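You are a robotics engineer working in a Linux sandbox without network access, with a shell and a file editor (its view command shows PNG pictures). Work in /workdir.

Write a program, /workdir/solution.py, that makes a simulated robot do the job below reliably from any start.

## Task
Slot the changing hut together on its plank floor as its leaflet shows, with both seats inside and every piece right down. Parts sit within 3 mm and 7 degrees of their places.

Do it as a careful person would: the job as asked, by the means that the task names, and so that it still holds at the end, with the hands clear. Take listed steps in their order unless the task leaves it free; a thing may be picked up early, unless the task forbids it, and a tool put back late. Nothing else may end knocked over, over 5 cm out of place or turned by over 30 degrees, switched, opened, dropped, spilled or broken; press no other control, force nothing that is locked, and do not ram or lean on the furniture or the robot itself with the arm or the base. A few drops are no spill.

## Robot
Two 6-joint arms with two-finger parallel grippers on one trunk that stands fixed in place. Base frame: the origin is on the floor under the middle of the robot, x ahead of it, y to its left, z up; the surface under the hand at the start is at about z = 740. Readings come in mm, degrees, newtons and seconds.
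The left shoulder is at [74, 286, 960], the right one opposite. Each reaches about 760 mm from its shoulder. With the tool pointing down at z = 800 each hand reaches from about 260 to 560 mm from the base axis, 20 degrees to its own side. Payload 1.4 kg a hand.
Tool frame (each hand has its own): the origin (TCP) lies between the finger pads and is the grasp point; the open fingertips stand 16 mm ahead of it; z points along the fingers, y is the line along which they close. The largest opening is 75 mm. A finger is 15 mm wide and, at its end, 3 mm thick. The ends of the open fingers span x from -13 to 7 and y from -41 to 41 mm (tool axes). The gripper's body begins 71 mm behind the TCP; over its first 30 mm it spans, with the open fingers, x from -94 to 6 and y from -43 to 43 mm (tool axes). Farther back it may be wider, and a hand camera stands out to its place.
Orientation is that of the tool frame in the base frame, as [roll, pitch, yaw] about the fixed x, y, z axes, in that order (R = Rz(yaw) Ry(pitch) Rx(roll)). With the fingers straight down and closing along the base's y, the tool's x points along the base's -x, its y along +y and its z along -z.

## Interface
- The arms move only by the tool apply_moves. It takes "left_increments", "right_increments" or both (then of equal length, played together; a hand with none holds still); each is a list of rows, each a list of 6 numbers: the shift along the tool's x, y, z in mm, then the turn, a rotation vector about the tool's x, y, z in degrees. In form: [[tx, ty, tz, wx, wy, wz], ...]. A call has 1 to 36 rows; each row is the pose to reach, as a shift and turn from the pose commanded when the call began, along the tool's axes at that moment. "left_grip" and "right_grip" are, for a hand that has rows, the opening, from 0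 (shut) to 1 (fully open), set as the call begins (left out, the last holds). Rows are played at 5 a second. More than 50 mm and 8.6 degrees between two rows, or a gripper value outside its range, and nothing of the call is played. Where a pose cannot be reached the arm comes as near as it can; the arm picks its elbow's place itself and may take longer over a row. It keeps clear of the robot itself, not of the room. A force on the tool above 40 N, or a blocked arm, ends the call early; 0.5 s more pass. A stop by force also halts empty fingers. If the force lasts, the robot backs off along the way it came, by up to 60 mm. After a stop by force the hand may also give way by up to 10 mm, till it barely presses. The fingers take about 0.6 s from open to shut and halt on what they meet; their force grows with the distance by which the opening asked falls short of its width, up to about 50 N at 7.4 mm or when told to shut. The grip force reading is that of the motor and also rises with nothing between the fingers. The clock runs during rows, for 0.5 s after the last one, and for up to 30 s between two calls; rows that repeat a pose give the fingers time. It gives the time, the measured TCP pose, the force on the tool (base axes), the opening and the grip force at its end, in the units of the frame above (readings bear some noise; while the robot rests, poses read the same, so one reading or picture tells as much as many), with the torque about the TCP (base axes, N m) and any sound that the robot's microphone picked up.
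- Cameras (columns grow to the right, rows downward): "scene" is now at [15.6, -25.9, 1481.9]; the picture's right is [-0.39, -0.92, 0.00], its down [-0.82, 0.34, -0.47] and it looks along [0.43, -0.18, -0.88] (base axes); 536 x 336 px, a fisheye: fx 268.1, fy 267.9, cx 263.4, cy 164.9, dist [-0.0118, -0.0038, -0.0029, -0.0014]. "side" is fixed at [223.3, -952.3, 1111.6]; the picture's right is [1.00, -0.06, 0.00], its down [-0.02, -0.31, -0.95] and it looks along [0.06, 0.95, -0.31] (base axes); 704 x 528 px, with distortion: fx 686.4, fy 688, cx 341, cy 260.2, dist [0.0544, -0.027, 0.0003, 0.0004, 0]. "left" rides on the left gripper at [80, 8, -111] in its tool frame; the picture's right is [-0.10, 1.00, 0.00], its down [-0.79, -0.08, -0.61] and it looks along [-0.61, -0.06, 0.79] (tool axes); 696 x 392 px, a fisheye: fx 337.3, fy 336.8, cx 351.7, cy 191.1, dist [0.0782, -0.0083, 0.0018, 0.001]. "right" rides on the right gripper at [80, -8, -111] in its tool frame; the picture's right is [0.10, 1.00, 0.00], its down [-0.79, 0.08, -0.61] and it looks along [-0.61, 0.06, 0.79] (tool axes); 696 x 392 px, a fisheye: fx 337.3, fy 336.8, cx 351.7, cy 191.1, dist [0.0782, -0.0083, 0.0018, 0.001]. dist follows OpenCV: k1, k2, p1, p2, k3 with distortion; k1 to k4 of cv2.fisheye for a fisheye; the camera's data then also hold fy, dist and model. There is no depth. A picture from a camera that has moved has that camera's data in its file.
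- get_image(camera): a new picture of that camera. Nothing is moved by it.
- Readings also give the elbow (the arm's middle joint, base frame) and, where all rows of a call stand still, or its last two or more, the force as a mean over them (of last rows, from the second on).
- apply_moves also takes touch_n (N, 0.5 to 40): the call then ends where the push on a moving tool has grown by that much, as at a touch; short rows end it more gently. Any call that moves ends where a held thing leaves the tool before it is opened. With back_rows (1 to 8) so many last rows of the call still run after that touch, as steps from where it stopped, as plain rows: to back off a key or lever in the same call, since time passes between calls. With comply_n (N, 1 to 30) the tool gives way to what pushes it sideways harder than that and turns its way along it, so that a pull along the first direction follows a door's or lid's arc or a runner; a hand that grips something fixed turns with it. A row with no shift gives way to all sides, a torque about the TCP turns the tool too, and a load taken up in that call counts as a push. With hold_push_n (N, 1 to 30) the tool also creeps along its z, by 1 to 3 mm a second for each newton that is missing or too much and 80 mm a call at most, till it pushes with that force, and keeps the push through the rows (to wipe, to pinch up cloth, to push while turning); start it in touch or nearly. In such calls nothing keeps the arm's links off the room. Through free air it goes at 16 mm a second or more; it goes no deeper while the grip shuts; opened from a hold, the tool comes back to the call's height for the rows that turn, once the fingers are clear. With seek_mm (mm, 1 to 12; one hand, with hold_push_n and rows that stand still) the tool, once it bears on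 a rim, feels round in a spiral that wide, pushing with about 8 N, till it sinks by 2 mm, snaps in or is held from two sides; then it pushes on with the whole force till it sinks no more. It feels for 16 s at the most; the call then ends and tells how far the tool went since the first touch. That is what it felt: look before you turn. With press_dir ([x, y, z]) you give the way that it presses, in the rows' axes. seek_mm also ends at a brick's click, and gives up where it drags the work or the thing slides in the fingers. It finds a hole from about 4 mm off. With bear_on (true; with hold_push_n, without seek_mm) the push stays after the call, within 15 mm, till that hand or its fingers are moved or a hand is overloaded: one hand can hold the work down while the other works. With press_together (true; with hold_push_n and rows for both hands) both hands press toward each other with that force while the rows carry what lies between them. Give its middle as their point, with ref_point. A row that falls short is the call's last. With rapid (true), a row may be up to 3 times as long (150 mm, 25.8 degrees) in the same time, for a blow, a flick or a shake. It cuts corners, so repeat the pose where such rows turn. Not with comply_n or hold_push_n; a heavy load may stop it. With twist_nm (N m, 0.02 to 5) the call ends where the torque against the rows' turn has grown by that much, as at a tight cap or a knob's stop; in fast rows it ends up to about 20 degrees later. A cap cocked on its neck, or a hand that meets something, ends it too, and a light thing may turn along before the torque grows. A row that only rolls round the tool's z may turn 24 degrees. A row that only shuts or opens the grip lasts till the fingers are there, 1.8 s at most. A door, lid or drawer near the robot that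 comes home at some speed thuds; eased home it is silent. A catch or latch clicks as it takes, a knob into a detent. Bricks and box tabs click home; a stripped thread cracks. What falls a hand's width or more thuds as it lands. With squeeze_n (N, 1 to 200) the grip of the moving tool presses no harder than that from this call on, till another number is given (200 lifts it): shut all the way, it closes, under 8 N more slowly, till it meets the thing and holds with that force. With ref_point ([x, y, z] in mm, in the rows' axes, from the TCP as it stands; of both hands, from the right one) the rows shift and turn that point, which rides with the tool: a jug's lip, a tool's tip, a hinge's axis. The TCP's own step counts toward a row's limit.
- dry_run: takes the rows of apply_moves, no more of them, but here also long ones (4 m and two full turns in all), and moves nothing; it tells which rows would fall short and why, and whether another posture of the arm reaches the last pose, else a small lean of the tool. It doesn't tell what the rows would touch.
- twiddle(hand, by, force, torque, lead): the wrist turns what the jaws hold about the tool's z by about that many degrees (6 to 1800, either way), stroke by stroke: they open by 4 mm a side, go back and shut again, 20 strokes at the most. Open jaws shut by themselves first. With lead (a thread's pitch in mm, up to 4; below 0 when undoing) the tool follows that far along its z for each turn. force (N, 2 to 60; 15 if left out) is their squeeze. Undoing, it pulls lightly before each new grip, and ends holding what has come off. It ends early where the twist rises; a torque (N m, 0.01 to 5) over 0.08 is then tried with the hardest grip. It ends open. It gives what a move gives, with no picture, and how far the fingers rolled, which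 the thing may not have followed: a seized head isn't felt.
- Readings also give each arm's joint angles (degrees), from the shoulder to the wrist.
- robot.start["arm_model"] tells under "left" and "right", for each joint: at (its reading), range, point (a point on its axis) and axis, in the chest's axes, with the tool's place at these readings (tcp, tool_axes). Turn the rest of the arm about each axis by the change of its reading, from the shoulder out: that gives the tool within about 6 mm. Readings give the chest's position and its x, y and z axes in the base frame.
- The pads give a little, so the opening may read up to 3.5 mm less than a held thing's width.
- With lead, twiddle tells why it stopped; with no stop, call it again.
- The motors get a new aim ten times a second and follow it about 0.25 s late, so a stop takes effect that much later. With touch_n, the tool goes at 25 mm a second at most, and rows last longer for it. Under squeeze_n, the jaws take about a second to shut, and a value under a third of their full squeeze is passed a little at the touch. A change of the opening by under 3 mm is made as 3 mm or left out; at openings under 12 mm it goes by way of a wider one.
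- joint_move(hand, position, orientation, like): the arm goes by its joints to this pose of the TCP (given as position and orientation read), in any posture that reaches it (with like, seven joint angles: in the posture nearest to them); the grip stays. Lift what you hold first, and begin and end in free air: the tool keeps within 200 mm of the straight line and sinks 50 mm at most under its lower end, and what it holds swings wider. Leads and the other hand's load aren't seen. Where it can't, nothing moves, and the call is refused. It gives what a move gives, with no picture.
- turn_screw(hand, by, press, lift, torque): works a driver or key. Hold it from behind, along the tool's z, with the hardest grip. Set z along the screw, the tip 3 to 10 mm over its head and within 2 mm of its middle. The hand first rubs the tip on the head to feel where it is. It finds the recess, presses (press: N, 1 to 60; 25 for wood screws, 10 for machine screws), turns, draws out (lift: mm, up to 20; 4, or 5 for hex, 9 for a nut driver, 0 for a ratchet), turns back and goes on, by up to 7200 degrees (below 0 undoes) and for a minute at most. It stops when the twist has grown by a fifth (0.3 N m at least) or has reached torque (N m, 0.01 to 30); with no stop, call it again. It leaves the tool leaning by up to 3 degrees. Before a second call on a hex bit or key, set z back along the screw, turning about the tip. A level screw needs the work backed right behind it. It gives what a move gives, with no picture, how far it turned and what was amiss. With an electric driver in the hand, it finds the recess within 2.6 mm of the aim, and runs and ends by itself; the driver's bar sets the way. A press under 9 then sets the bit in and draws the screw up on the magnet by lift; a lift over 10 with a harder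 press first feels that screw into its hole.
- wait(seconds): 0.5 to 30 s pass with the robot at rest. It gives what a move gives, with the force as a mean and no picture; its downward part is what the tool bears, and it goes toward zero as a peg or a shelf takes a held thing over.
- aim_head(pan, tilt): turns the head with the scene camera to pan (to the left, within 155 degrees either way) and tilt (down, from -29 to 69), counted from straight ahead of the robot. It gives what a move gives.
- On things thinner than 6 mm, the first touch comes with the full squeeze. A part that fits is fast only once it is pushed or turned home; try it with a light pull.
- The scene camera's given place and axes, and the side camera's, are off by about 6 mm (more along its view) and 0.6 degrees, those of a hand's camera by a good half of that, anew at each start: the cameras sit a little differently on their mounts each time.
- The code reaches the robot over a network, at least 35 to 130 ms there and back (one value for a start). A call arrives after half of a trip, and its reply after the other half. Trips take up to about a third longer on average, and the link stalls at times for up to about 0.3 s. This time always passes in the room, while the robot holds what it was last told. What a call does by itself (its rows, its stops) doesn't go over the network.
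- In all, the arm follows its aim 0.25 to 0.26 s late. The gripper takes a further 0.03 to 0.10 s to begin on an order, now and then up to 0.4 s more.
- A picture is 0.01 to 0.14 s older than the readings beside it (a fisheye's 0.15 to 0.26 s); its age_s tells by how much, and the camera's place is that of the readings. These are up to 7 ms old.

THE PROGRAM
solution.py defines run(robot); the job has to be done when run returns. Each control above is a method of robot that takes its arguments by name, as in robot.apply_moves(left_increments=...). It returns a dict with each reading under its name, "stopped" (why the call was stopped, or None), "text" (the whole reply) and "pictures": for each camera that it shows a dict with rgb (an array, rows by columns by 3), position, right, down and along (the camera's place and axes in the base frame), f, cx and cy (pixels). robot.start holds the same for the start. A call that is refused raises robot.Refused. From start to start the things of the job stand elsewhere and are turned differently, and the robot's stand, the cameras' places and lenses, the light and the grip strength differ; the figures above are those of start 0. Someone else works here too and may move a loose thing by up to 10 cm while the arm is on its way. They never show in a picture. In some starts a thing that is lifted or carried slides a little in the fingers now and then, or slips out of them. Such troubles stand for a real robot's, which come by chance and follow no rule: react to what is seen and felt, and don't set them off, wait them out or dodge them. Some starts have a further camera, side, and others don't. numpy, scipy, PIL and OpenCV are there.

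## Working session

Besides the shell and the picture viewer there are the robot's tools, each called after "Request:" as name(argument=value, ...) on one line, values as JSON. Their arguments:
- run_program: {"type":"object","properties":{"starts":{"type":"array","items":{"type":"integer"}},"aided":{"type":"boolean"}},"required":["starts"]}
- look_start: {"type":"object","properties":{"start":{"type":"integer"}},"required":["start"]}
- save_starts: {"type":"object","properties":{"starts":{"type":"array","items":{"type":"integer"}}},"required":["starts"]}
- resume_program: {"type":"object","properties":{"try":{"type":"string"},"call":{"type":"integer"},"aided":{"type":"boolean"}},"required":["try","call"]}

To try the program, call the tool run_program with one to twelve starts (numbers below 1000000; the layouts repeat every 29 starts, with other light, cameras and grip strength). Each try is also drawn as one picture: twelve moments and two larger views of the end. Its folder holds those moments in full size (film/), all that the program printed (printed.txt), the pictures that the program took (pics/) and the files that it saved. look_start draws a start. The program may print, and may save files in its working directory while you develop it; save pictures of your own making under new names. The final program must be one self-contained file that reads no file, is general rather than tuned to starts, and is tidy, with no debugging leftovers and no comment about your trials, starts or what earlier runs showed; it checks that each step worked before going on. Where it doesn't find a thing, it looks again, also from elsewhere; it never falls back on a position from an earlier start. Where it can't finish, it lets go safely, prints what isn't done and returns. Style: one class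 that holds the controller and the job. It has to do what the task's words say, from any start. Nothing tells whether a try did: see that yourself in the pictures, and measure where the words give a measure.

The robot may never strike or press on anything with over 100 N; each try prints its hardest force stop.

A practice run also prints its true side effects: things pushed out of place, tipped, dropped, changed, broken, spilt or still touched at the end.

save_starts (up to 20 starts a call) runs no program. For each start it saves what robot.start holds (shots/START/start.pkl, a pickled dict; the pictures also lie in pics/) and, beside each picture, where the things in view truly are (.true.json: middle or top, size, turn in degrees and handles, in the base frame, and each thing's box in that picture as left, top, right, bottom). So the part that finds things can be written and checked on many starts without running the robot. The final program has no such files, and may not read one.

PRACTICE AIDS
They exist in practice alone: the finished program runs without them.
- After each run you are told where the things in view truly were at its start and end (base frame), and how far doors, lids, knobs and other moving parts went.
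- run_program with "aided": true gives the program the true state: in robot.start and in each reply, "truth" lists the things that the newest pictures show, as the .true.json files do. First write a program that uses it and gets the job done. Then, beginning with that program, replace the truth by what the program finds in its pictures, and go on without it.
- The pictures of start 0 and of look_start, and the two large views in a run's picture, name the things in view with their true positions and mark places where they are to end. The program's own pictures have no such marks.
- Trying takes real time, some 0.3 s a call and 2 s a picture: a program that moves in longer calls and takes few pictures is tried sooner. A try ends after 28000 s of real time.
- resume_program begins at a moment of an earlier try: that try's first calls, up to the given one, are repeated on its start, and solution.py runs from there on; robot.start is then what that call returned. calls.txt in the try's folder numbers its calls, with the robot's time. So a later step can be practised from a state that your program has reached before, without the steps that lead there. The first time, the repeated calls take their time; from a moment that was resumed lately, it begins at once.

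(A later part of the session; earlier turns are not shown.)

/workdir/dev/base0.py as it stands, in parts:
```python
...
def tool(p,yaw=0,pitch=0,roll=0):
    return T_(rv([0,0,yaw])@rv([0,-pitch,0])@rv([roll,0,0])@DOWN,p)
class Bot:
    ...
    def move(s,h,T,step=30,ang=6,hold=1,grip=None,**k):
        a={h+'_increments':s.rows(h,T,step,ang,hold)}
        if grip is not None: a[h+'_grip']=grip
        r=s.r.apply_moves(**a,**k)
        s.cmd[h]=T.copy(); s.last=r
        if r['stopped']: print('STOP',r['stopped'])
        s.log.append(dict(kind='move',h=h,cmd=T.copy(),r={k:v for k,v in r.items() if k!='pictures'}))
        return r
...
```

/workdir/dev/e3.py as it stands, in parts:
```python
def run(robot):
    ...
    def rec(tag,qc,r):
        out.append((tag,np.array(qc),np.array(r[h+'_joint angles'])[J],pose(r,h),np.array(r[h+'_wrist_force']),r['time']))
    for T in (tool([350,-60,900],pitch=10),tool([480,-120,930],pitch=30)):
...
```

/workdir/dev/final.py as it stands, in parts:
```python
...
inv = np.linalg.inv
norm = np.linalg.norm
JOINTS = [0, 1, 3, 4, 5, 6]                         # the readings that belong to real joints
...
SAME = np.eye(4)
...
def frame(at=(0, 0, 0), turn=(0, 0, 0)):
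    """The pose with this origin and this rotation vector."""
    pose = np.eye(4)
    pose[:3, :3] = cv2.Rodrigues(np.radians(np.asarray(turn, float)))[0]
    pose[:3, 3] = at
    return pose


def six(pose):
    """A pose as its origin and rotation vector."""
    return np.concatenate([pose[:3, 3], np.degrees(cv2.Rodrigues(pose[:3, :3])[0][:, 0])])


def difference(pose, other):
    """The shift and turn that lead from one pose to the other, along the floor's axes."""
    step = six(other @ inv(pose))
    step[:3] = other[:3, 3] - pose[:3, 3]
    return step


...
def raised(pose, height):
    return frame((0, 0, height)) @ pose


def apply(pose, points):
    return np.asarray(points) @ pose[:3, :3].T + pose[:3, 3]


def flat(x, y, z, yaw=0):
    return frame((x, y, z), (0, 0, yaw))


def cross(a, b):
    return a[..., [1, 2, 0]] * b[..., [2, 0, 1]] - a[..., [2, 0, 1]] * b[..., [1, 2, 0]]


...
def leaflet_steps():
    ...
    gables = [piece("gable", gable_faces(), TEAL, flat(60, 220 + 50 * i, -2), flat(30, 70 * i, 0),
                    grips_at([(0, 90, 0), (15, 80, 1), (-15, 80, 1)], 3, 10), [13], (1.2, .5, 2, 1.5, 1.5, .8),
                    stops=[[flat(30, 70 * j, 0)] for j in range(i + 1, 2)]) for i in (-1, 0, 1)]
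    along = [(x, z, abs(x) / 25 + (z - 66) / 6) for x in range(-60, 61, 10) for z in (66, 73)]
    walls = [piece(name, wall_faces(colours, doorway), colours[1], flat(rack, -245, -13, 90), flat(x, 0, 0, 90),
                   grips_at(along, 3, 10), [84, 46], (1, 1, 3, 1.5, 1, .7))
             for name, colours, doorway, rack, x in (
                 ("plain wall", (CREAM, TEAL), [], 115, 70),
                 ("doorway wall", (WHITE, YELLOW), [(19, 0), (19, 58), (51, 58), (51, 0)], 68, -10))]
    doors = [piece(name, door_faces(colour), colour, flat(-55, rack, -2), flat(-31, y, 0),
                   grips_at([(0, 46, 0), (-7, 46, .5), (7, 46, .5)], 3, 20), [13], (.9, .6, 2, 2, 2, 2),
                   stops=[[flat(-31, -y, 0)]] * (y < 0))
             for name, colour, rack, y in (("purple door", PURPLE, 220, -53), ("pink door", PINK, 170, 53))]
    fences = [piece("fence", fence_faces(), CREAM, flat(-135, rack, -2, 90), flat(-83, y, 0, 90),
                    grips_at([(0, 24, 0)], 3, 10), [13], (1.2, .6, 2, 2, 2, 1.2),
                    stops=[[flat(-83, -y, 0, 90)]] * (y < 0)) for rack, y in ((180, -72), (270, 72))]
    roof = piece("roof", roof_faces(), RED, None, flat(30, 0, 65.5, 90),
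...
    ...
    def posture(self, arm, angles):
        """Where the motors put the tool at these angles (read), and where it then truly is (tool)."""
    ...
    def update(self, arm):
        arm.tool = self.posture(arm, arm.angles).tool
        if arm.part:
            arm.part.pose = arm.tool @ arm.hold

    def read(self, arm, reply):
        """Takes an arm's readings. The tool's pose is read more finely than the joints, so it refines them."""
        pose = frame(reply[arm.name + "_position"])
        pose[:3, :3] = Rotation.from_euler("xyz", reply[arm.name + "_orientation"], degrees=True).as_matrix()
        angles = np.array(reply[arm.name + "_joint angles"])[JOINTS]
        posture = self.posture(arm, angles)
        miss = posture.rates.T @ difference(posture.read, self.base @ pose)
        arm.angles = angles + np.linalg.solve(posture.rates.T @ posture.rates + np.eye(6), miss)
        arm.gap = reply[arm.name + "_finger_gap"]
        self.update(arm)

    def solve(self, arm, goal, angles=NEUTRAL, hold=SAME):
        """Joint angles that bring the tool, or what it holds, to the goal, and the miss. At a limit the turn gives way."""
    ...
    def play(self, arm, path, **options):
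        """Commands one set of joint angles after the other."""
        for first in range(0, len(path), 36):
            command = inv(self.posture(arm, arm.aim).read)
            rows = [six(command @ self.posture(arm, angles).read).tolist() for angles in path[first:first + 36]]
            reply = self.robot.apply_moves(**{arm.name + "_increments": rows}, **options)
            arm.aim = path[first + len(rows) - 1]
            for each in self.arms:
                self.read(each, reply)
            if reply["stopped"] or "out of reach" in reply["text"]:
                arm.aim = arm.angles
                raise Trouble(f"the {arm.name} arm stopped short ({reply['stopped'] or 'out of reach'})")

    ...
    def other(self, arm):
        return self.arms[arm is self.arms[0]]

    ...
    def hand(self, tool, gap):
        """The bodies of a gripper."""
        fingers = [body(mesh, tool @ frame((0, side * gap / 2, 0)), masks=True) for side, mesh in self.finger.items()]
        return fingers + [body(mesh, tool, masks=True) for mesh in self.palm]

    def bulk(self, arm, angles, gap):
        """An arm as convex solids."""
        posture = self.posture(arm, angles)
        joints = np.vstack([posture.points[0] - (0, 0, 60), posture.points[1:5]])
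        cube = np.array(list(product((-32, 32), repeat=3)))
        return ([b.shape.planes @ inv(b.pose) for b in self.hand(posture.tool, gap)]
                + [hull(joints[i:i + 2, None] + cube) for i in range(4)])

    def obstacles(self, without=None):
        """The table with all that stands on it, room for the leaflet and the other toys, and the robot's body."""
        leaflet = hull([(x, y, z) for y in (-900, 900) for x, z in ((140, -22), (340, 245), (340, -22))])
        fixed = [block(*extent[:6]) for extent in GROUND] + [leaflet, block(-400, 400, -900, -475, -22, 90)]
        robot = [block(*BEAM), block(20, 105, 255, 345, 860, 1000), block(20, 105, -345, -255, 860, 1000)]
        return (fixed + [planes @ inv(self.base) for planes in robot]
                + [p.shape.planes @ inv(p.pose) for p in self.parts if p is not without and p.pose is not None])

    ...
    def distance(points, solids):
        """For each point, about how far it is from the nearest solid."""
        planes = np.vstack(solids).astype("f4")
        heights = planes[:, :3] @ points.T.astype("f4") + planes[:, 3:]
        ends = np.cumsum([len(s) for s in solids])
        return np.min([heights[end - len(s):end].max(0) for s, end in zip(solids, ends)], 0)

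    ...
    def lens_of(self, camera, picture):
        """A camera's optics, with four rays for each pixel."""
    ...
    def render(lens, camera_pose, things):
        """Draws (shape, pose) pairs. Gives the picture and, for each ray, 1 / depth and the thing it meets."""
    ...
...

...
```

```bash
        """The hand, grip and place for a piece's next move: its place in the hut or, failing that, a stop on the way."""
        solids = self.obstacles(part)
        for goals in [[part.goal @ flat(0, 0, 0, turn) for turn in part.turns]] + part.stops:
            moves = [Record(part=part, arm=arm, grip=grip, goal=goal, cost=grip.cost + part.setbacks.get(id(grip), 0),
                            final=goals is not part.stops and np.allclose(goal[:3, 3], part.goal[:3, 3]))
                     for arm, grip, goal in product(self.arms, part.grips, goals)
                     if norm(difference(part.pose, goal)) > 15
                     and max((part.pose @ grip.pose)[2, 2], (goal @ grip.pose)[2, 2]) < -.3]
            best, least = None, np.inf
            for move in sorted(moves, key=lambda move: move.cost):
                if move.cost + .5 > least:
                    break
                cost = self.rate(move, solids, least)
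                if cost < least:
                    best, least = move, cost
            if best:
                return best
        raise Trouble("no hand can take it to its place")

    def viewpoints(self, arm, point, solids, yaws, pitches, distances):
        """Clear postures in which a hand's camera sees the point just below the open fingers."""
        for yaw, pitch in product(yaws, pitches):
            turn = hand_pose((0, 0, 0), yaw, pitch)
            for distance in distances:
                sight = arm.mount[:3, 3] + distance * np.array([-.41, 0, .91])
                angles, miss = self.solve(arm, frame(point - apply(turn, sight)) @ turn)
                if norm(miss) < 5 and self.clearance(arm, angles, 75, solids) > 25:
                    yield angles
                    break

    def vantage(self, move):
        """The posture from which the free hand's camera best sees what the working hand's own camera can't."""
        arm, watcher, part = move.arm, self.other(move.arm), move.part
        solids = self.obstacles() + [s for angles in move.postures for s in self.bulk(arm, angles, 40)]
        solids += [part.shape.planes @ inv(raised(move.goal, height)) for height in (0, part.entries[0] + 20)]
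        pose = raised(move.goal, part.entries[-1] / 2)
        tool = pose @ move.grip.pose
        things = [(part.shape, pose)] + [(b.shape, b.pose) for b in self.hand(tool, move.grip.width) + [self.beam] + [
            p for p in self.parts if p is not part and p.pose is not None and norm(p.pose[:2, 3]) < 150]]
        point = apply(pose, (0, 0, part.skin[:, 2].mean() / 2))

        def worth(angles):
            seat = self.posture(watcher, angles).tool
            camera = seat @ watcher.mount
            own = [(b.shape, b.pose) for b in self.hand(seat, 75)]
            seen = (self.render(self.lenses[watcher.name], camera, things + own)[2] == 0).sum()
            sight = (point - camera[:3, 3]) / norm(point - camera[:3, 3])
            return np.sqrt(seen) * (.3 + abs(sight @ tool[:3, 1]))

        inward = -np.sign(self.posture(watcher, NEUTRAL).points[0, 1] - self.base[1, 3])
        postures = self.viewpoints(watcher, point, solids, inward * np.arange(0, 131, 20), (10, 25, 40), (210, 260, 320))
        return max(postures, key=worth, default=None)

E
cat > dev/src/25_seeing.py <<'E'
    # -------------------------------------------------------------- seeing

    def picture(self, camera):
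        return self.view_of(camera, self.robot.get_image(camera=camera)["pictures"][camera])

    def find_floor(self):
        """Finds the plank floor in the head's picture. The robot's own beam shows how the camera truly sits."""
        for pan, tilt, yaws in (0, 69, [0]), (-15, 62, [0, -8, 8]), (15, 62, [0, -16, 16]):
            self.robot.aim_head(pan=pan, tilt=tilt)
            view = self.picture("scene")
            results = []
            for yaw, x, y in product(yaws, (360, 440, 520), (-120, -30, 60)):
                view.pose = view.reading
                board, beam = body(self.board.shape, flat(x, y, 762, yaw), 1), body(self.beam.shape, SAME, 0, True)
                place = self.unknown(board.pose, (20, 20, 2, .2, .2, 1.5), board)
                self.fit([(view, [board, beam])], [place], True, (5, 3))
                beam.weight = .5
                self.fit([(view, [board, beam])], [self.unknown(board.pose, (15, 15, 1, .1, .1, 1), board),
                                                   self.unknown(view.pose, (5, 5, 7, .5, .5, .5), view)], False, (8, 4, 3))
                results.append((board.score, board.pose))
            score, pose = max(results, key=lambda result: result[0])
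            if score > .45:
                self.base = self.beam.pose = inv(pose)
                return
        raise Trouble("the plank floor is not to be seen")

    def find_camera(self, arm):
        """Finds how a hand's camera sits, from the open fingers in its picture."""
        view = self.picture(arm.name)
        view.pose = arm.mount
        hand = self.hand(SAME, arm.gap)
        for finger in hand[:2]:
            finger.weight = 1
        self.fit([(view, hand)], [self.unknown(SAME, (3, 3, 3, .05, .05, .05), view)], True, (6, 3))
        if min(finger.score for finger in hand[:2]) < .55:
            return False
        arm.mount = view.pose
        return True

    def look(self, arms, part=None, spread=None, improve=True):
        """Takes a picture with each of these hands, and finds where the hands and, within spread, the piece truly are.

        Gives the views. The piece is left with its score, and keeps its pose if it was not recognised.
        """
        views = [self.picture(arm.name) for arm in arms]
        hands = {arm.name: self.hand(arm.tool, arm.gap) for arm in self.arms}
        parts = [p for p in self.parts if p.pose is not None]
        bodies = [self.board, self.beam] + parts + [b for hand in hands.values() for b in hand]

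        def weigh(scenery, chosen):
            self.board.weight = scenery
            for p in parts:
                doubtful = p is part or any(p is arm.part for arm in self.arms)
                p.weight, p.masks = chosen * (p is part) if doubtful else .2 * scenery * (not p.loose), doubtful

        weigh(1, 0)
        places = [self.find_hand(arm, view, bodies, hands[arm.name]) for arm, view in zip(arms, views)]
        if part:
            before = part.pose
            scenes = [(view, bodies) for view in views]
            holder = [p.pose for arm, p in zip(arms, places) if arm.part is part]
            for stage, scenery in enumerate((0, 1)):
                weigh(scenery, 1)
                shift = self.unknown(holder[0] if holder else part.pose, spread, part)
                loose = [self.unknown(p.pose, p.left * (1 + 3 * stage * p.found), *p.moves) for p in places]
                self.fit(scenes, [shift] + loose, stage == 0, (4, 3) if stage else (7,))
                for place, moved in zip(places, loose):
                    place.pose = moved.pose
            part.seen = part.score > .5 and part.count > 12
        for arm, view, place in zip(arms, views, places):
            view.found = place.found
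            if part and arm.part is part and part.seen:
                arm.hold = inv(place.pose) @ part.pose
            if place.found or arm.part is part and part and part.seen:
                self.learn(arm, place.pose, improve and place.found)
            self.update(arm)
        if part and not part.seen and not holder:
            part.pose = before
        return views

    def find_hand(self, arm, view, bodies, hand):
        """Moves a hand, with its camera and its piece, till the board lies on its picture."""
        moves = [view] + hand + [arm.part] * bool(arm.part)
        view.pose = arm.tool @ arm.mount
        poses = [thing.pose for thing in moves]
        own = np.kron(np.eye(2), arm.tool[:3, :3])
        spread = np.linalg.cholesky(own.T @ self.spread(arm) @ own)
        for scale in 1, 2.5:
            place = self.unknown(arm.tool, scale * spread, *moves)
            self.fit([(view, bodies)], [place], True, (6, 3) if norm(spread[:3]) < 5 else (8, 4, 3))
            place.found = self.board.score > .55 and self.board.count > 60
            if place.found:
                return place
            for thing, pose in zip(moves, poses):
                thing.pose = pose
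        place.pose, place.left = arm.tool, spread
        return place

    def patches(self, view, colour):
        """The pixels whose hue is nearer to this colour than to any other of the scene."""
        palette = np.array([colour] + [c for c in PALETTE if c != colour], float)
        shades = self.tones((palette[:, None, None] * np.array([1, .7, .45])[:, None, None]).reshape(-1, 1, 3), .01)
        grey = np.abs(view.drawing - np.array(GREY)).max(2) < 3
        cast = np.median(view.tones[grey], 0) - self.tones(np.array([[GREY]]), 1)[0, 0] if grey.sum() > 500 else 0
        hues = (view.tones - cast)[..., 1:]
        nearest = np.argmin([((hues - shade) ** 2).sum(2) for shade in shades[:, 0, 1:]], 0)
        return cv2.morphologyEx((nearest < 3).astype("u1"), cv2.MORPH_OPEN, np.ones((2, 2)))

    @staticmethod
    def ground(x, y):
        return max(top for x0, x1, y0, y1, _, top, _ in GROUND if x0 < x < x1 and y0 < y < y1)

    def spot(self, part, arm, view):
        """Looks for a loose piece among the patches of its colour, trying each way that it may lie."""
        mask = self.patches(view, part.colour)
        others = [self.board, self.beam] + [p for p in self.parts if p is not part and p.pose is not None]
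        others = [body(b.shape, b.pose) for b in others] + self.hand(arm.tool, arm.gap)
        twins = [(p.shape, p.pose) for p in self.parts if p.colour == part.colour and p is not part and p.pose is not None]
        known = cv2.dilate((self.render(view.lens, view.pose, twins)[2][::2, ::2] >= 0).astype("u1"), np.ones((15, 15)))
        count, labels, stats, _ = cv2.connectedComponentsWithStats(cv2.dilate(mask * (1 - known), np.ones((7, 7))))
        painted_on = part.shape.rims[np.repeat((part.shape.colours == part.colour).all(1), np.diff(part.shape.starts))]
        best, most = None, .3
        for label in 1 + np.argsort(-stats[1:, cv2.CC_STAT_AREA])[:8]:
            patch = (labels == label) & (mask > 0)
            if patch.sum() < 60:
                continue
            rays = unproject(view.lens, np.argwhere(patch)[:, ::-1]) @ view.pose[:3, :3].T
            for lie in part.lies:
                level = apply(lie, painted_on).mean(0)
                points = view.pose[:3, 3] + rays * (level[2] - 18 - view.pose[2, 3]) / rays[:, 2:]
                x, y, _ = points.mean(0)
                if not (-300 < x < 200 and -480 < y < 480):
                    continue
                long = np.linalg.eigh(np.cov(points[:, :2].T))[1][:, 1]
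                pose = flat(x, y, self.ground(x, y), np.degrees(np.arctan2(long[1], long[0]))) @ frame(-level * (1, 1, 0))
                guess = body(part.shape, pose @ lie, 1)
                size = np.ptp(part.skin[:, 0])
                for spread in (size / 7, size / 7, 2, .1, .1, 6), (2, 2, 2, .5, .5, 2):
                    self.fit([(view, others + [guess])], [self.unknown(guess.pose @ inv(lie), spread, guess)], True, (5, 3))
                drawn = self.patches(Record(tones=self.tones(view.drawing, .6), drawing=view.drawing), part.colour)
                drawn = (drawn > known) & (cv2.dilate(patch.astype("u1"), np.ones((41, 41))) > 0)
                worth = guess.score * (guess.count > 20) * (drawn & patch).sum() / (drawn | patch).sum()
                if worth > most:
                    best, most = guess.pose, worth
        if best is not None:
            part.pose = best
        return best is not None

    def find(self, part):
        """Looks for a piece from one viewpoint after the other, and notes what else turns up there."""
        left, right = self.arms
        lookouts = [(right, -110, -200), (right, -150, -360), (right, -140, -60), (right, -20, -330), (left, -120, 120),
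                    (right, 40, -120), (left, 0, 260), (right, -170, -250), (right, -100, -420)]
        for yaws, (arm, x, y) in product(([0, 30, -30], [70, -70, 50, -50]), lookouts):
            postures = self.viewpoints(arm, np.array([x, y, -16]), self.obstacles() + [block(-300, 200, -500, 500, -20, 60)],
                                       yaws, (-10, 5, 20, 35), (290, 340))
            angles = next(postures, None)
            if angles is None or arm.part:
                continue
            self.fingers(arm, 75)
            self.travel(arm, angles)
            view, = self.look([arm])
            for missing in (p for p in self.parts if p.pose is None and view.found):
                self.spot(missing, arm, view)
            if part.pose is not None:
                return
        raise Trouble("it is not to be seen")

E
cat > dev/src/10_job.py <<'E'
class HutBuilder:
    """The controller for both arms, and the job."""

    def __init__(self, robot):
        self.robot = robot
        self.lenses = {}
        self.base = flat(-435, 30, -762)                # the robot's base frame; a guess until the floor is found
        self.board, self.beam = body(shape(board_faces()), SAME), body(shape(box(*BEAM, BLACK)), self.base, masks=True)
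        self.finger = {side: shape(finger_faces(side)) for side in (-1, 1)}
        self.finger_skin = {side: skin(finger_faces(side), 4) for side in (-1, 1)}
        self.palm, self.palm_skin = [shape(faces) for faces in palm_blocks()], skin(sum(palm_blocks(), []), 10)
        self.parts = leaflet_steps()
        self.arms = [self.arm_of(name) for name in ("left", "right")]

    # ------------------------------------------------------------- the job

    def build(self):
        todo = list(self.parts)
        try:
            self.get_bearings()
            while todo:
                self.install(todo[0])
                todo.pop(0)
        except Trouble as trouble:
            print(f"Not done: {', '.join(part.name for part in todo)} ({trouble}).")
        else:
            print("The hut is built.")
        for arm in self.arms:
            self.travel(arm, PARKED)

    def get_bearings(self):
        """Finds the floor, and how each hand and its camera truly lie."""
        for arm in self.arms:
            self.follow(arm, list(np.linspace(arm.aim, PARKED, 20)), 28)
        self.find_floor()
        for arm, y in zip(self.arms, (130, -130)):
            self.update(arm)
            mounted = found = False
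            solids = self.obstacles() + [block(-300, 200, -500, 500, -20, 70)]
            for angles in self.viewpoints(arm, np.array([-60, y, 0]), solids, np.sign(y) * np.array([-20, -50, 0]),
                                          (10, 30), (300, 350, 400)):
                self.travel(arm, angles)
                mounted = mounted or self.find_camera(arm)
                found = mounted and self.look([arm])[0].found
                if found:
                    break
            if not found:
                raise Trouble(f"the {arm.name} hand's camera does not show the floor")

    def install(self, part):
        """Takes one piece to its place in the hut, trying again after any trouble."""
        part.setbacks, move = {}, None
        for _ in range(8):
            try:
                if not any(arm.part for arm in self.arms):
                    if part.pose is None:
                        self.find(part)
                    move = self.plan(part)
                    self.pick(move)
                self.put(move)
                if move.final:
                    return
            except Trouble as trouble:
                print(f"The {part.name}: {trouble}.")
                self.recover(part)
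        raise Trouble(f"the {part.name} would not go in")

    def recover(self, part):
        for arm in self.arms:
            if arm.part and arm.gap < .8:
                arm.part, part.pose, part.loose = None, None, True

    def pick(self, move):
        """Takes hold of the piece and lifts it, with the other hand placed to watch."""
        arm, part, grip = move.arm, move.part, move.grip
        watcher, vantage = self.other(arm), self.vantage(move)
        self.fingers(arm, 75 if part.loose else grip.width + 24)
        self.travel(arm, move.postures[4])
        if vantage is not None:
            self.fingers(watcher, 75)
            self.travel(watcher, vantage)
        self.settle(arm, arm.aim)
        expected = part.pose
        view, = self.look([arm], part, (3, 3, 1.5, 1, 1, 3) if part.loose else (.3, .3, .3, 1.5, .3, .3))
        if part.loose and not part.seen and not (view.found and self.spot(part, arm, view)):
            part.pose = None
            raise Trouble("it is no longer where it was seen")
        if norm(difference(expected, part.pose)) > 12:
            raise Trouble("it has moved")
        self.fingers(arm, grip.width + 16)
        self.glide(arm, part.pose @ grip.pose)
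        self.fingers(arm, 0)
        if not max(.8, grip.width - 4) < arm.gap < grip.width + 2:
            self.let_go(arm, grip.width)
            raise Trouble("the fingers missed it")
        lifted = self.lifted(part)
        arm.part, arm.hold = part, inv(grip.pose)
        self.glide(arm, lifted @ grip.pose, settle=False)

    def put(self, move):
        """Carries the piece over its place, lines it up, sinks it home, lets go and checks that it sits."""
        arm, part, goal = move.arm, move.part, move.goal
        eyes = [self.other(arm), arm]
        angles, _ = self.solve(arm, raised(goal, part.entries[0] + 12), move.postures[1], arm.hold)
        self.travel(arm, angles)
        self.settle(arm, angles)
        self.look(eyes, part, (4, .7, 4, .5, 3, .5))
        for _ in range(5):
            for entry in part.entries:
                self.line_up(arm, raised(goal, entry), eyes)
            if self.sink(arm, goal, eyes):
                break
            self.glide(arm, raised(goal, part.entries[0] + 4), arm.hold)
        else:
            raise Trouble("it does not sink home")
        self.let_go(arm, move.grip.width)
        part.loose = not move.final and bool(part.lies)
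        self.look(eyes, part, (1, 1, 1.5, 2, 1, 1))
        if move.final and not self.sits(part):
            raise Trouble("it does not sit right")

    def line_up(self, arm, pose, eyes):
        """Corrects the held piece till the cameras see it at this pose."""
        part = arm.part
        for _ in range(7):
            self.glide(arm, pose, arm.hold)
            if (np.abs(six(inv(pose) @ part.pose)) < 1.3 * part.slack).all():
                self.look(eyes, part, (1.5, .4, 1.5, .3, 1, .3), improve=False)
                if (np.abs(six(inv(pose) @ part.pose)) < part.slack).all():
                    return

    def sink(self, arm, goal, eyes):
        """Lowers the held piece in steps, shaking it a little, and presses it home. Tells whether it got there."""
        part = arm.part
        for height in list(np.arange(part.entries[-1] - 9, 3, -12)) + [-4]:
            for _ in range(2):
                self.glide(arm, raised(goal, height), arm.hold, free=False)
                if part.pose[2, 3] < goal[2, 3] + max(height + 3.5, 2):
                    break
            else:
                return False
        self.look(eyes, part, (1.5, .4, 1.5, .3, 1, .3), improve=False)
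        return part.pose[2, 3] < goal[2, 3] + 2

    def let_go(self, arm, width):
        """Opens the fingers a little and draws them straight back."""
        self.fingers(arm, width + 16)
        arm.part = None
        self.glide(arm, self.posture(arm, arm.aim).tool @ frame((0, 0, -60)), settle=False)

    @staticmethod
    def sits(part):
        """Whether a piece was seen in its place, with room to spare to the 3 mm and 7 degrees allowed."""
        middle = frame(part.skin.mean(0) * (0, 0, 1))
        misses = [difference(part.goal @ flat(0, 0, 0, turn) @ middle, part.pose @ middle) for turn in part.turns]
        return part.seen and any(norm(miss[:3]) < 2.6 and norm(miss[3:]) < 6 for miss in misses)

E
cat > dev/src/90_run.py <<'E'

def run(robot):
    HutBuilder(robot).build()
E
python3 - <<'E'
s=open('/workdir/dev/src/05_kit.py').read()
s=s.replace('''
GROUND = [''','''PALETTE = [WOOD, TABLE, GREY, CREAM, BLACK, TEAL, YELLOW, GREEN, PINK, PURPLE, RED, ORANGE]

GROUND = [''')
open('/workdir/dev/src/05_kit.py','w').write(s)
s=open('/workdir/dev/src/20_vision.py').read()
s=s.replace("for view, bodies in views * wide:","for view, bodies in views[:wide]:")
open('/workdir/dev/src/20_vision.py','w').write(s)
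E
cat > dev/build.sh <<'E'
#!/bin/sh
# build.sh [dev]: concatenates the sources
cd /workdir
cat dev/src/*.py > dev/final.py
if [ "$1" = dev ]; then cat dev/final.py dev/trace.py $2 > solution.py; elif [ "$1" = final ]; then cp dev/final.py solution.py; fi
E
chmod +x dev/build.sh; dev/build.sh; python3 -c "
exec(open('/workdir/dev/final.py').read())"
```

```text
(no output)
```

```bash
cd /workdir; df -h . | tail -1; cat > dev/trace.py <<'E'

# ---- development tracing
import time as _time, pickle as _pickle, copy as _copy, traceback as _tb
np.set_printoptions(precision=1, suppress=True, linewidth=200, floatmode="fixed")
_T = Record(f=None, log=[], t=0, t0=_time.time(), truth=None, pics=[], depth=0)
def _say(*a):
    print(f"[{_T.t:5.0f}|{_time.time()-_T.t0:4.0f}]", *a, file=_T.f, flush=True)
class _Robot:
    def __init__(s, r): s.r = r; s.start = r.start; s.Refused = r.Refused; s.n = 0
    def __getattr__(s, name):
        def call(**k):
            r = getattr(s.r, name)(**k); s.n += 1
            _T.t = r.get("time", _T.t)
            if r.get("truth"): _T.truth = r["truth"]
            if name == "get_image":
                p = r["pictures"][k["camera"]]
                _T.pics.append(({a: b for a, b in p.items() if a != "rgb"}, cv2.imencode(".png", p["rgb"])[1] if not hasattr(s.r, "mock") else cv2.imencode(".jpg", p["rgb"])[1]))
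            else:
                _T.last = r
                _T.log.append(dict(kind="call", n=s.n, name=name, args=k, r={a: b for a, b in r.items() if a not in ("pictures", "truth", "text")}))
                if r.get("stopped") or "out of reach" in r["text"] or "sound" in r["text"]:
                    _say("  !!", s.n, r.get("stopped"), [x for x in r["text"].split("\n") if "reach" in x or "sound" in x])
            return r
        return call
_AK = ("angles", "aim", "gap", "errors", "doubt", "rest_error", "seen", "mount", "hold", "tool")
def _state(b):
    return dict(base=b.base, parts=[(p.pose, p.loose) for p in b.parts],
                arms=[dict({k: getattr(a, k) for k in _AK}, part=[i for i, p in enumerate(b.parts) if p is a.part]) for a in b.arms])
def _wrap(name, after=None, before=None):
    f = getattr(HutBuilder, name)
    def g(self, *a, **k):
        x = before(self, *a, **k) if before else None
        r = f(self, *a, **k)
        if after: after(self, r, x, *a, **k)
        return r
    setattr(HutBuilder, name, g)
def _ang(T):
    yaw, p, r = Rotation.from_matrix(T[:3, :3] @ np.diag([-1, 1, -1])).as_euler("ZYX", degrees=True)
    return f"{T[:3,3]} y{yaw:.0f} p{-p:.0f} r{r:.0f}"
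def _b_look(b, arms, part=None, spread=None, improve=True):
    _T.log.append(dict(kind="look", n=b.robot.n, pic=len(_T.pics), state=_state(b), arms=[a.name for a in arms], spread=spread, improve=improve,
                       part=[i for i, p in enumerate(b.parts) if p is part]))
    _T.scores = []
    return [a.tool for a in arms], part and part.pose, [a.hold for a in arms], len(_T.log) - 1
def _a_look(b, views, x, arms, part=None, spread=None, improve=True):
    s = f"  look#{x[3]} c{b.robot.n} " + " ".join(f"{a.name[0]}{'' if v.found else '?'} {sc} {six(inv(t) @ a.tool)}" for a, v, t, sc in zip(arms, views, x[0], _T.scores))
    if part:
        s += f" | {part.score:.2f}/{part.count}"
        held = [(a, h) for a, h in zip(arms, x[2]) if a.part is part]
        s += f" inhand {six(held[0][0].hold @ inv(held[0][1]))}" if held else f" moved {six(inv(x[1]) @ part.pose)}"
        if getattr(_T, "move", None): s += f" togoal {six(inv(_T.move.goal) @ part.pose)}"
    _say(s)
_wrap("look", _a_look, _b_look)
_wrap("find_hand", lambda b, r, x, *a: _T.scores.append(f"{b.board.score:.2f}/{b.board.count}"))
def _a_plan(b, m, x, part):
    _T.move = m
    _say(f"PLAN c{b.robot.n} {part.name} {m.arm.name} final={m.final} cost {m.cost:.1f} w{m.grip.width} from {_ang(part.pose @ m.grip.pose)} to {_ang(m.goal @ m.grip.pose)} ({_time.time()-x:.1f}s)")
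_wrap("plan", _a_plan, lambda *a: _time.time())
_wrap("vantage", lambda b, r, x, m: _say("  vantage", r is not None and _ang(b.posture(b.other(m.arm), r).tool), f"({_time.time()-x:.1f}s)"), lambda *a: _time.time())
_wrap("route", lambda b, r, x, arm, q: _say(f"  route {arm.name} ->", _ang(b.posture(arm, q).tool), r and f"top {max(b.posture(arm, a).tool[2,3] for a in r):.0f}", f"({_time.time()-x:.1f}s)"), lambda *a: _time.time())
def _a_glide(b, r, x, arm, goal, hold=SAME, settle=True, free=True):
    _say(f"    glide c{b.robot.n} z{goal[2,3]:.0f} miss {six(inv(goal) @ arm.tool @ hold)} F {np.array(_T.last[arm.name + '_wrist_force'])}", "" if settle else "nosettle")
_wrap("glide", _a_glide)
_wrap("fingers", lambda b, r, x, arm, gap, **k: gap == 0 and _say(f"  shut c{b.robot.n} gap {arm.gap}"))
_wrap("find_floor", lambda b, r, x: _say("floor", six(inv(b.base))))
_wrap("find_camera", lambda b, r, x, arm: _say("mount", arm.name, r, arm.mount[:3, 3]))
_wrap("spot", lambda b, r, x, part, arm, view: _say("  spot", part.name, r, r and six(part.pose)))
_wrap("recover", None, lambda b, part, *a: _say("TROUBLE", _tb.format_exc().strip().split("\n")[-1]))
def run(robot):
    _T.f = open("trace.txt", "w")
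    b = HutBuilder(_Robot(robot))
    try:
        (globals().get("dev_run") or HutBuilder.build)(b)
    finally:
        _say("END")
        _pickle.dump(dict(log=_T.log, pics=_T.pics, start={k: v for k, v in robot.start.items()}, end=_state(b)), open("log.pkl", "wb"))
E
cat > dev/mock.py <<'E'
# mock.py N [Fx Fy]: runs the program against a simple stand-in for the simulator
import sys,os,json,glob,pickle
os.environ['OMP_NUM_THREADS']='1';os.environ['OPENBLAS_NUM_THREADS']='1'
n=int(sys.argv[1])
W={};exec(open('/workdir/dev/final.py').read(),W)
exec(open('/workdir/dev/final.py').read()+open('/workdir/dev/trace.py').read())
cv2.setNumThreads(1)
def layout(n):
    T={}
    for f in glob.glob(f'/workdir/shots/{n}/pics/*.true.json'):
        for t in list(json.load(open(f)).values())[0] if 'things' not in json.load(open(f)) else json.load(open(f))['things']: T[(t['name'],tuple(t['centre']))]=t
    d=list(T.values()); F=None
    for t in d:
        if t['name']=='plank floor': F=np.array(t['centre'][:2])
    for t in d:
        if F is None and t['name']=='hut work board': F=np.array(t['centre'][:2])+(20,0)
        if F is None and t['name']=='doorway wall': F=np.array(t['centre'][:2])+(-68,245)
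    loose=[]
    for t in d:
        if t['name'] in('cabin seat','cabin roof'):
            c=np.array(t['centre'])-(*F,762); h=14.5 if 'seat' in t['name'] else 30.5
            loose.append((t['name'][6:],flat(*c,t['yaw'])@frame(turn=(t['tilt'],0,0))@frame((0,0,-h))))
    return F,loose
class Mock:
    mock=True
    class Refused(Exception): pass
    def __init__(s,n):
        s.start=pickle.load(open(f'/workdir/shots/{n}/start.pkl','rb')); s.rng=np.random.default_rng(n)
        F,loose=layout(n)
        if len(sys.argv)>3: F=np.array([float(x) for x in sys.argv[2:4]])
        s.w=w=W['HutBuilder'](s); s.k=k=W['HutBuilder'](s); s.t=0
        w.base=w.beam.pose=flat(-F[0],-F[1],-762); k.base=np.eye(4)
        for a in k.arms: a.low=a.low-(3,3,14,2,3,3); a.high=a.high+(3,3,3,2,3,3); a.cmd=k.posture(a,a.angles).read
        for a in w.arms:
            a.errors[:6]=s.rng.normal(0,1.2,6); a.errors[6:12]=(0,.1,.1,.3,.3,0); a.mount=a.mount@frame(s.rng.normal(0,2.5,3),s.rng.normal(0,.2,3)); w.update(a)
        for p in w.parts:
            if p.pose is None:
                i=[i for i,l in enumerate(loose) if l[0]==p.name]
                p.pose=loose.pop(i[0])[1] if i else flat(-38,-245,-16,90) if p.name=='roof' else flat(-150,-120,-16,30)
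                if p.name=='seat': p.pose=raised(p.pose,w.ground(*p.pose[:2,3])-apply(p.pose,p.skin)[:,2].min())
        s.homes=[(p.name.split()[-1],q) for p in w.parts for q in [p.goal]+([p.pose] if not p.loose else [])]
        s.head=(0,69); s.worst={}
    def reply(s,stopped=None,text=''):
        r=dict(stopped=stopped,text=text,time=s.t,pictures={})
        for a,b in zip(s.k.arms,s.w.arms):
            T=s.k.posture(a,b.angles).read; q=np.zeros(7); q[JOINTS]=b.angles
            r.update({a.name+'_position':T[:3,3].round(1),a.name+'_orientation':Rotation.from_matrix(T[:3,:3]).as_euler('xyz',degrees=True).round(1),a.name+'_joint angles':q.round(1),a.name+'_finger_gap':b.gap,a.name+'_wrist_force':[0,0,0]})
        return r
    def aim_head(s,pan,tilt): s.head=(pan,tilt); return s.reply()
    def wait(s,seconds): return s.reply()
    def apply_moves(s,**kw):
        w=s.w; text=''
        for a,b in zip(s.k.arms,w.arms):
            rows=kw.get(a.name+'_increments')
            if rows is None: continue
            assert 1<=len(rows)<=36
            g=kw.get(a.name+'_grip')
            if g is not None:
                assert 0<=g<=1
                b.gap=75*g
                if b.part and g>0:
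                    p=b.part; b.part=None
                    near=[q for nm,q in s.homes if nm==p.name.split()[-1] and norm(q[:3,3]-p.pose[:3,3])<4]
                    if near: p.pose=min((near[0]@flat(0,0,0,t) for t in(0,180)),key=lambda q:norm(difference(q,p.pose)))
                    else:
                        yaw=np.degrees(np.arctan2(p.pose[1,0],p.pose[0,0])); lie=max(p.lies or [SAME],key=lambda l:l[2,:3]@p.pose[2,:3])
                        print('  mock: free release',p.name,six(p.pose)); p.pose=flat(*p.pose[:2,3],w.ground(*p.pose[:2,3]),yaw)@lie
                if g==0:
                    for p in w.parts:
                        P=apply(inv(b.tool)@p.pose,p.skin); m=(P[:,2]<16)&(P[:,2]>-30)&(P[:,0]<6)&(P[:,0]>P[:,2]-22)&(np.abs(P[:,1])<b.was/2+1)
                        if m.sum()>2:
                            h=inv(b.tool)@p.pose; j=np.abs(h[1,:3]).argmax(); y=h[:3,j]*np.sign(h[1,j])
                            h=frame(turn=np.degrees(np.cross(y,(0,1,0))))@h; P=apply(h,p.skin); y0=(P[:,1].max()+P[:,1].min())/2 if p.name!='roof' else h[1,3]
                            b.hold=frame((0,-y0,0))@h; b.part=p; b.gap=(np.ptp(P[:,1]) if p.name!='roof' else 14)-.7
                b.was=b.gap
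            c0=a.cmd; prev=np.eye(4)
            o=w.other(b); solids=[x for i,x in enumerate(w.obstacles(b.part)) if i not in(5,6)]+w.bulk(o,o.angles,o.gap)
            for i,r in enumerate(rows):
                D=frame(r[:3],r[3:]); d=difference(prev,D); prev=D
                if norm(d[:3])>50 or norm(d[3:])>8.6: raise s.Refused(str(d))
                a.cmd=c0@D; a.angles,miss=s.k.solve(a,a.cmd,a.angles)
                if norm(miss)>2: text='hand out of reach'; print('  mock: out of reach',a.angles,miss)
                if i%2==0 and len(rows)!=21 and len(rows)>3:
                    po=w.posture(b,a.angles); pts=apply(po.tool,np.vstack([x+(0,sd*b.gap/2,0) for sd,x in w.finger_skin.items()]+[w.palm_skin]))
                    if b.part and rows and norm(d[:3])>12: pts=np.vstack([pts,apply(po.tool@b.hold,b.part.skin)])
                    ds=w.distance(pts,solids)
                    if ds.min()<-1.4: _say('  mock: HIT',a.name,round(ds.min(),1),pts[ds.argmin()],b.part and b.part.name)
            b.angles=a.angles+s.rng.normal(0,.04,6); w.update(b)
            if b.part:
                p=b.part; near=[q for nm,q in s.homes if nm==p.name.split()[-1] and norm((q[:3,3]-p.pose[:3,3])*(1,1,.2))<3]
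                dz=near[0][2,3]-p.pose[2,3] if near else w.ground(*p.pose[:2,3])-apply(p.pose,p.skin)[:,2].min() if p.lies else 0
                if dz>0: b.angles=w.solve(b,raised(b.tool,dz),b.angles)[0]; w.update(b)
            s.t+=.2*len(rows)+.6
        return s.reply(None,text)
    def get_image(s,camera):
        w=s.w; P=dict(s.start['pictures'][camera])
        if camera=='scene':
            given=frame((15,0,1471),(0,0,s.head[0]))@frame(turn=(0,s.head[1],0))@np.array([[0,0,1,0],[-1,0,0,0],[0,-1,0,0],[0,0,0,1.]])
            pose=w.base@given@frame((3,-4,5),(.4,-.4,.3))
        else:
            b=w.arms[camera=='right']; pose=b.tool@b.mount; given=inv(w.base)@pose
        P.update(position=given[:3,3],right=given[:3,0],down=given[:3,1],along=given[:3,2])
        things=[w.board,w.beam]+w.parts+[x for a in w.arms for x in w.hand(a.tool,a.gap)]
        im=w.render(w.lens_of(camera,P),pose,[(x.shape,x.pose) for x in things])[0]
        P['rgb']=np.clip(cv2.GaussianBlur(im.astype('f4'),(0,0),.8)*.85+s.rng.normal(0,2,im.shape),0,255).astype('u1'); s.t+=.1
        return dict(pictures={camera:P},text='')
if __name__=='__main__':
    d='/tmp/mock/'+'_'.join(sys.argv[1:]); os.makedirs(d,exist_ok=True); os.chdir(d)
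    m=Mock(n); run(m)
    print(sys.argv[1:],'sim',round(m.t),'real',round(_time.time()-_T.t0),'pics',len(_T.pics),[p.name for p in m.w.parts if min(norm(q.goal[:3,3]-p.pose[:3,3]) for q in m.w.parts if q.name==p.name)>1])
E
dev/build.sh; timeout 570 python3 dev/mock.py 25; cat /tmp/mock/25/trace.txt | cut -c1-250 | head -70
```

```text
/dev/vda        252G  1.7G   80G   3% /
The purple door: no hand can take it to its place.
The purple door: no hand can take it to its place.
The purple door: no hand can take it to its place.
The purple door: no hand can take it to its place.
The purple door: no hand can take it to its place.
The purple door: no hand can take it to its place.
The purple door: no hand can take it to its place.
The purple door: no hand can take it to its place.
Not done: purple door, pink door, fence, fence, roof, flag (the purple door would not go in).
['25'] sim 511 real 136 pics 75 ['purple door', 'pink door', 'fence', 'fence', 'roof', 'flag']
[    7|   7] floor [409.9 -29.2 762.4  -0.3   0.2  -0.0]
[    7|   7]   route left -> [-127.9  145.7  151.7] y-20 p10 r-0 top 278 (0.1s)
[   11|   7] mount left True [  79.1   10.8 -105.8]
[   11|   8]   look#4 c7 l 0.98/1085 [-17.5  -7.0  -4.6   1.8  -3.9  -0.9]
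[   11|   8]   route right -> [-128.9 -146.5  152.0] y20 p10 r0 top 275 (0.1s)
[   15|   9] mount right True [  81.0   -9.6 -110.1]
[   15|   9]   look#6 c10 r 0.99/938 [ 2.6  1.4 -6.3  1.5  0.4 -1.6]
[   16|   9]   route right -> [-120.6 -190.4  142.0] y0 p-10 r0 top 158 (0.0s)
[   19|  10]   look#9 c13 r 1.00/997 [ 0.9  0.2 -1.1  0.1  0.1  0.0]
[   19|  17]   spot seat True [-122.9 -115.0  -15.7   -0.2   -0.2   92.8]
[   19|  21]   spot seat True [-144.0 -305.9  -15.6   -0.1    0.1   88.9]
[   19|  23]   spot roof True [ -38.1 -244.9  -16.3    0.1   -0.0   90.0]
[   19|  23] PLAN c13 seat right final=True cost 0.0 w20 from [-123.1 -115.0   17.3] y93 p10 r-0 to [50.0 35.0 23.0] y90 p10 r0 (0.2s)
[   19|  24]   vantage [-78.8 129.0 112.6] y-40 p40 r0 (0.6s)
[   20|  24]   route right -> [-122.9 -125.4   76.4] y93 p10 r-0 top 143 (0.1s)
[   26|  24]   route left -> [-78.8 129.0 112.6] y-40 p40 r0 top 159 (0.1s)
[   34|  25]   look#15 c19 r 1.00/1168 [ 0.1 -0.1  0.4 -0.1  0.1 -0.0] | 1.00/70 moved [-0.2  0.0 -0.1  0.2 -0.1  0.2] togoal [-150.2  172.9   -5.7   -0.1   -0.1    3.0]
[   43|  25]     glide c22 z17 miss [ 0.3  0.4  0.4 -0.1  0.0  0.1] F [0 0 0] 
[   44|  25]   shut c23 gap 19.30000005711592
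[   46|  25]     glide c24 z41 miss [-0.1 -0.3 -0.2  0.0 -0.0 -0.0] F [0 0 0] nosettle
[   46|  26]   route right -> [50.0 35.0 48.0] y90 p10 r-0 top 168 (0.5s)
[   56|  28]   look#23 c28 l 1.00/1033 [ 0.1 -0.5 -1.2  0.0  0.0 -0.2] r 0.99/1827 [-1.0 -0.2 -1.8  0.1 -0.1 -0.0] | 1.00/116 inhand [-0.4 -0.1 -0.3  0.0  0.0 -0.2] togoal [ 1.2 -0.7 27.5 -0.2 -0.0  0.2]
[   62|  28]     glide c30 z3 miss [ 0.1 -0.2  0.5 -0.0 -0.0  0.1] F [0 0 0] 
[   62|  31]   look#26 c32 l 1.00/1003 [ 0.0 -0.0  0.0 -0.0 -0.0 -0.0] r 0.98/1957 [-0.0 -0.1  0.0  0.0 -0.0  0.0] | 1.00/102 inhand [-0.0  0.0  0.0 -0.0 -0.1 -0.0] togoal [ 0.2 -0.2 13.4 -0.0 -0.1  0.1]
[   62|  31]   mock: HIT right -6.4 [38.1 13.9 -9.6] seat
[   62|  31]   mock: HIT right -2.1 [56.2 28.4 -2.1] seat
[   69|  31]     glide c34 z-6 miss [ 0.5  0.2  0.0  0.0 -0.0  0.0] F [0 0 0] 
[   69|  31]   mock: HIT right -6.6 [54.0 50.1 -6.6] seat
[   69|  31]   mock: HIT right -7.9 [36.2 34.5 -8.1] seat
[   69|  31]   mock: HIT right -6.3 [57.9 53.2 -6.3] seat
[   76|  31]     glide c36 z-14 miss [-0.2  0.1  4.0  0.0  0.0 -0.2] F [0 0 0] 
[   76|  33]   look#31 c38 l 1.00/998 [-0.0  0.0  0.0  0.0  0.0  0.0] r 0.98/2089 [-0.0  0.0  0.0 -0.0 -0.0 -0.0] | 1.00/87 inhand [ 0.0  0.0 -0.0  0.0  0.0 -0.0] togoal [-0.2  0.1  0.0  0.0  0.0 -0.1]
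[   80|  33]     glide c40 z78 miss [-0.7  0.5 -0.1 -0.0 -0.1 -0.0] F [0 0 0] nosettle
[   80|  35]   look#34 c42 l 1.00/1015 [ 0.0 -0.0  0.0 -0.0 -0.0  0.0] r 1.00/1604 [ 0.0 -0.0 -0.1  0.0  0.0  0.0] | 1.00/109 moved [ 0.3 -0.2  4.7 -0.4  0.0  0.1] togoal [-0.0 -0.1 -0.0 -0.3 -0.0  0.0]
[   80|  35] PLAN c42 seat right final=True cost 0.0 w20 from [-144.0 -305.8   17.4] y-91 p10 r0 to [ 50.0 -35.0  23.0] y90 p10 r-0 (0.2s)
[   80|  35]   vantage [-78.8  59.0 112.6] y-40 p40 r-0 (0.5s)
[   81|  36]   route right -> [-143.9 -295.3   76.4] y-91 p10 r0 top 113 (0.1s)
[   91|  36]   route left -> [-78.8  59.0 112.6] y-40 p40 r-0 top 114 (0.0s)
[   98|  37]   look#41 c49 r 1.00/266 [-0.4 -0.1  0.1 -0.0 -0.1 -0.0] | 1.00/70 moved [ 0.2 -0.0  0.0  0.0 -0.1  0.1] togoal [ 270.8 -194.0   -5.6   -0.0    0.0  179.0]
[  107|  37]     glide c52 z17 miss [ 0.5 -0.2  0.1  0.0  0.1 -0.1] F [0 0 0] 
[  108|  37]   shut c53 gap 19.300000685264195
[  110|  37]     glide c54 z41 miss [-0.1 -0.1  0.2  0.0 -0.0  0.1] F [0 0 0] nosettle
[  110|  37]   route right -> [ 50.0 -35.0  48.0] y90 p10 r-0 top 107 (0.2s)
[  124|  40]   look#50 c59 l 1.00/1112 [-0.6 -0.4 -0.9  0.1 -0.2 -0.1] r 0.98/1920 [-0.0 -0.1  0.0  0.0  0.0  0.0] | 1.00/103 inhand [-0.6 -0.1  0.0  0.1  0.0 -0.1] togoal [-0.7  0.2 25.4  0.1 -0.0  0.2]
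[  131|  40]     glide c61 z3 miss [-0.8  0.4  0.0  0.1  0.1  0.0] F [0 0 0] 
[  131|  42]   look#53 c63 l 1.00/1089 [ 0.0  0.0  0.0  0.0 -0.0  0.0] r 0.98/1988 [-0.0 -0.0  0.0 -0.0 -0.0 -0.0] | 1.00/102 inhand [-0.0  0.0  0.0 -0.0 -0.2 -0.0] togoal [-1.0  0.4 13.0  0.0  0.3  0.1]
[  138|  42]     glide c65 z3 miss [ 1.0 -0.0 -0.7 -0.1 -0.1 -0.1] F [0 0 0] 
[  142|  42]     glide c66 z3 miss [ 0.4 -0.1 -0.3 -0.0  0.0 -0.0] F [0 0 0] 
[  142|  44]   look#57 c68 l 1.00/1091 [ 0.0 -0.0  0.0 -0.0 -0.0 -0.0] r 0.98/1936 [ 0.0  0.0  0.0 -0.0  0.0  0.0] | 1.00/98 inhand [ 0.0  0.0  0.0 -0.0  0.1 -0.0] togoal [ 0.5 -0.2 12.6 -0.1 -0.1 -0.0]
[  142|  44]   mock: HIT right -7.0 [ 36.8 -55.8  -9.0] seat
[  149|  44]     glide c70 z-6 miss [ 0.2 -0.1 -0.8 -0.0 -0.1 -0.0] F [0 0 0] 
[  149|  44]   mock: HIT right -5.9 [ 40.6 -56.0 -10.1] seat
[  149|  44]   mock: HIT right -7.8 [ 35.4 -41.8  -7.8] seat
[  149|  44]   mock: HIT right -6.2 [ 57.9 -17.0  -6.2] seat
[  156|  44]     glide c72 z-14 miss [ 0.3 -0.3  3.9 -0.1 -0.1 -0.1] F [0 0 0] 
[  156|  46]   look#62 c74 l 1.00/1087 [-0.0  0.0 -0.0  0.0  0.0  0.0] r 0.97/2039 [-0.0  0.1 -0.0  0.0  0.0 -0.0] | 1.00/82 inhand [ 0.0 -0.0 -0.1 -0.0  0.0 -0.0] togoal [ 0.3 -0.3  0.0 -0.1 -0.1 -0.1]
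[  160|  46]     glide c76 z78 miss [ 0.1  0.0 -0.4 -0.0 -0.1  0.1] F [0 0 0] nosettle
[  160|  49]   look#65 c78 l 1.00/1105 [ 0.0 -0.0 -0.0 -0.0 -0.0  0.0] r 1.00/1636 [-0.0  0.0 -0.1  0.0  0.0 -0.0] | 1.00/111 moved [-0.3  0.5  4.0  0.4  0.1  0.1] togoal [-0.0  0.2 -0.0  0.4  0.1  0.1]
[  160|  49] PLAN c78 gable left final=True cost 1.3 w3 from [ 60.0 170.0  88.0] y0 p30 r0 to [ 30.0 -70.0  90.0] y0 p30 r0 (0.2s)
[  160|  49]   vantage [  -6.4 -220.8  135.0] y80 p40 r-0 (0.6s)
[  161|  50]   route left -> [ 30.0 170.0 140.0] y-0 p30 r-0 top 171 (0.2s)
[  166|  50]   route right -> [  -6.4 -220.8  135.0] y80 p40 r-0 top 135 (0.1s)
[  174|  51]   look#71 c84 l 0.99/828 [ 0.0 -0.3  0.4  0.0  0.0  0.0] | 1.00/121 moved [-0.0  0.0 -0.0  0.0 -0.0  0.0] togoal [ 30.0 240.0  -2.0   0.0  -0.0   0.0]
[  183|  51]     glide c87 z88 miss [-0.1  0.0  0.1 -0.0  0.0  0.0] F [0 0 0] 
[  184|  51]   shut c88 gap 2.3600000001532395
[  186|  51]     glide c89 z112 miss [ 0.1 -0.2 -0.3 -0.0 -0.0  0.0] F [0 0 0] nosettle
[  186|  51]   route left -> [ 30.0 -70.0 115.0] y0 p30 r-0 top 149 (0.2s)
[  195|  53]   look#79 c93 r 1.00/557 [-0.3 -0.1 -0.0  0.0 -0.0 -0.0] l 0.99/878 [-0.3 -0.6 -0.8  0.2 -0.1 -0.1] | 1.00/597 inhand [ 0.1  0.0 -0.1  0.0  0.0 -0.0] togoal [-0.7 -1.2 25.4 -0.2 -0.0  0.0]
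[  201|  53]     glide c95 z13 miss [ 0.3 -0.8  0.9 -0.1 -0.1 -0.1] F [0 0 0] 
[  206|  53]     glide c96 z13 miss [-0.1  0.3 -0.1  0.0  0.1  0.0] F [0 0 0] 
```

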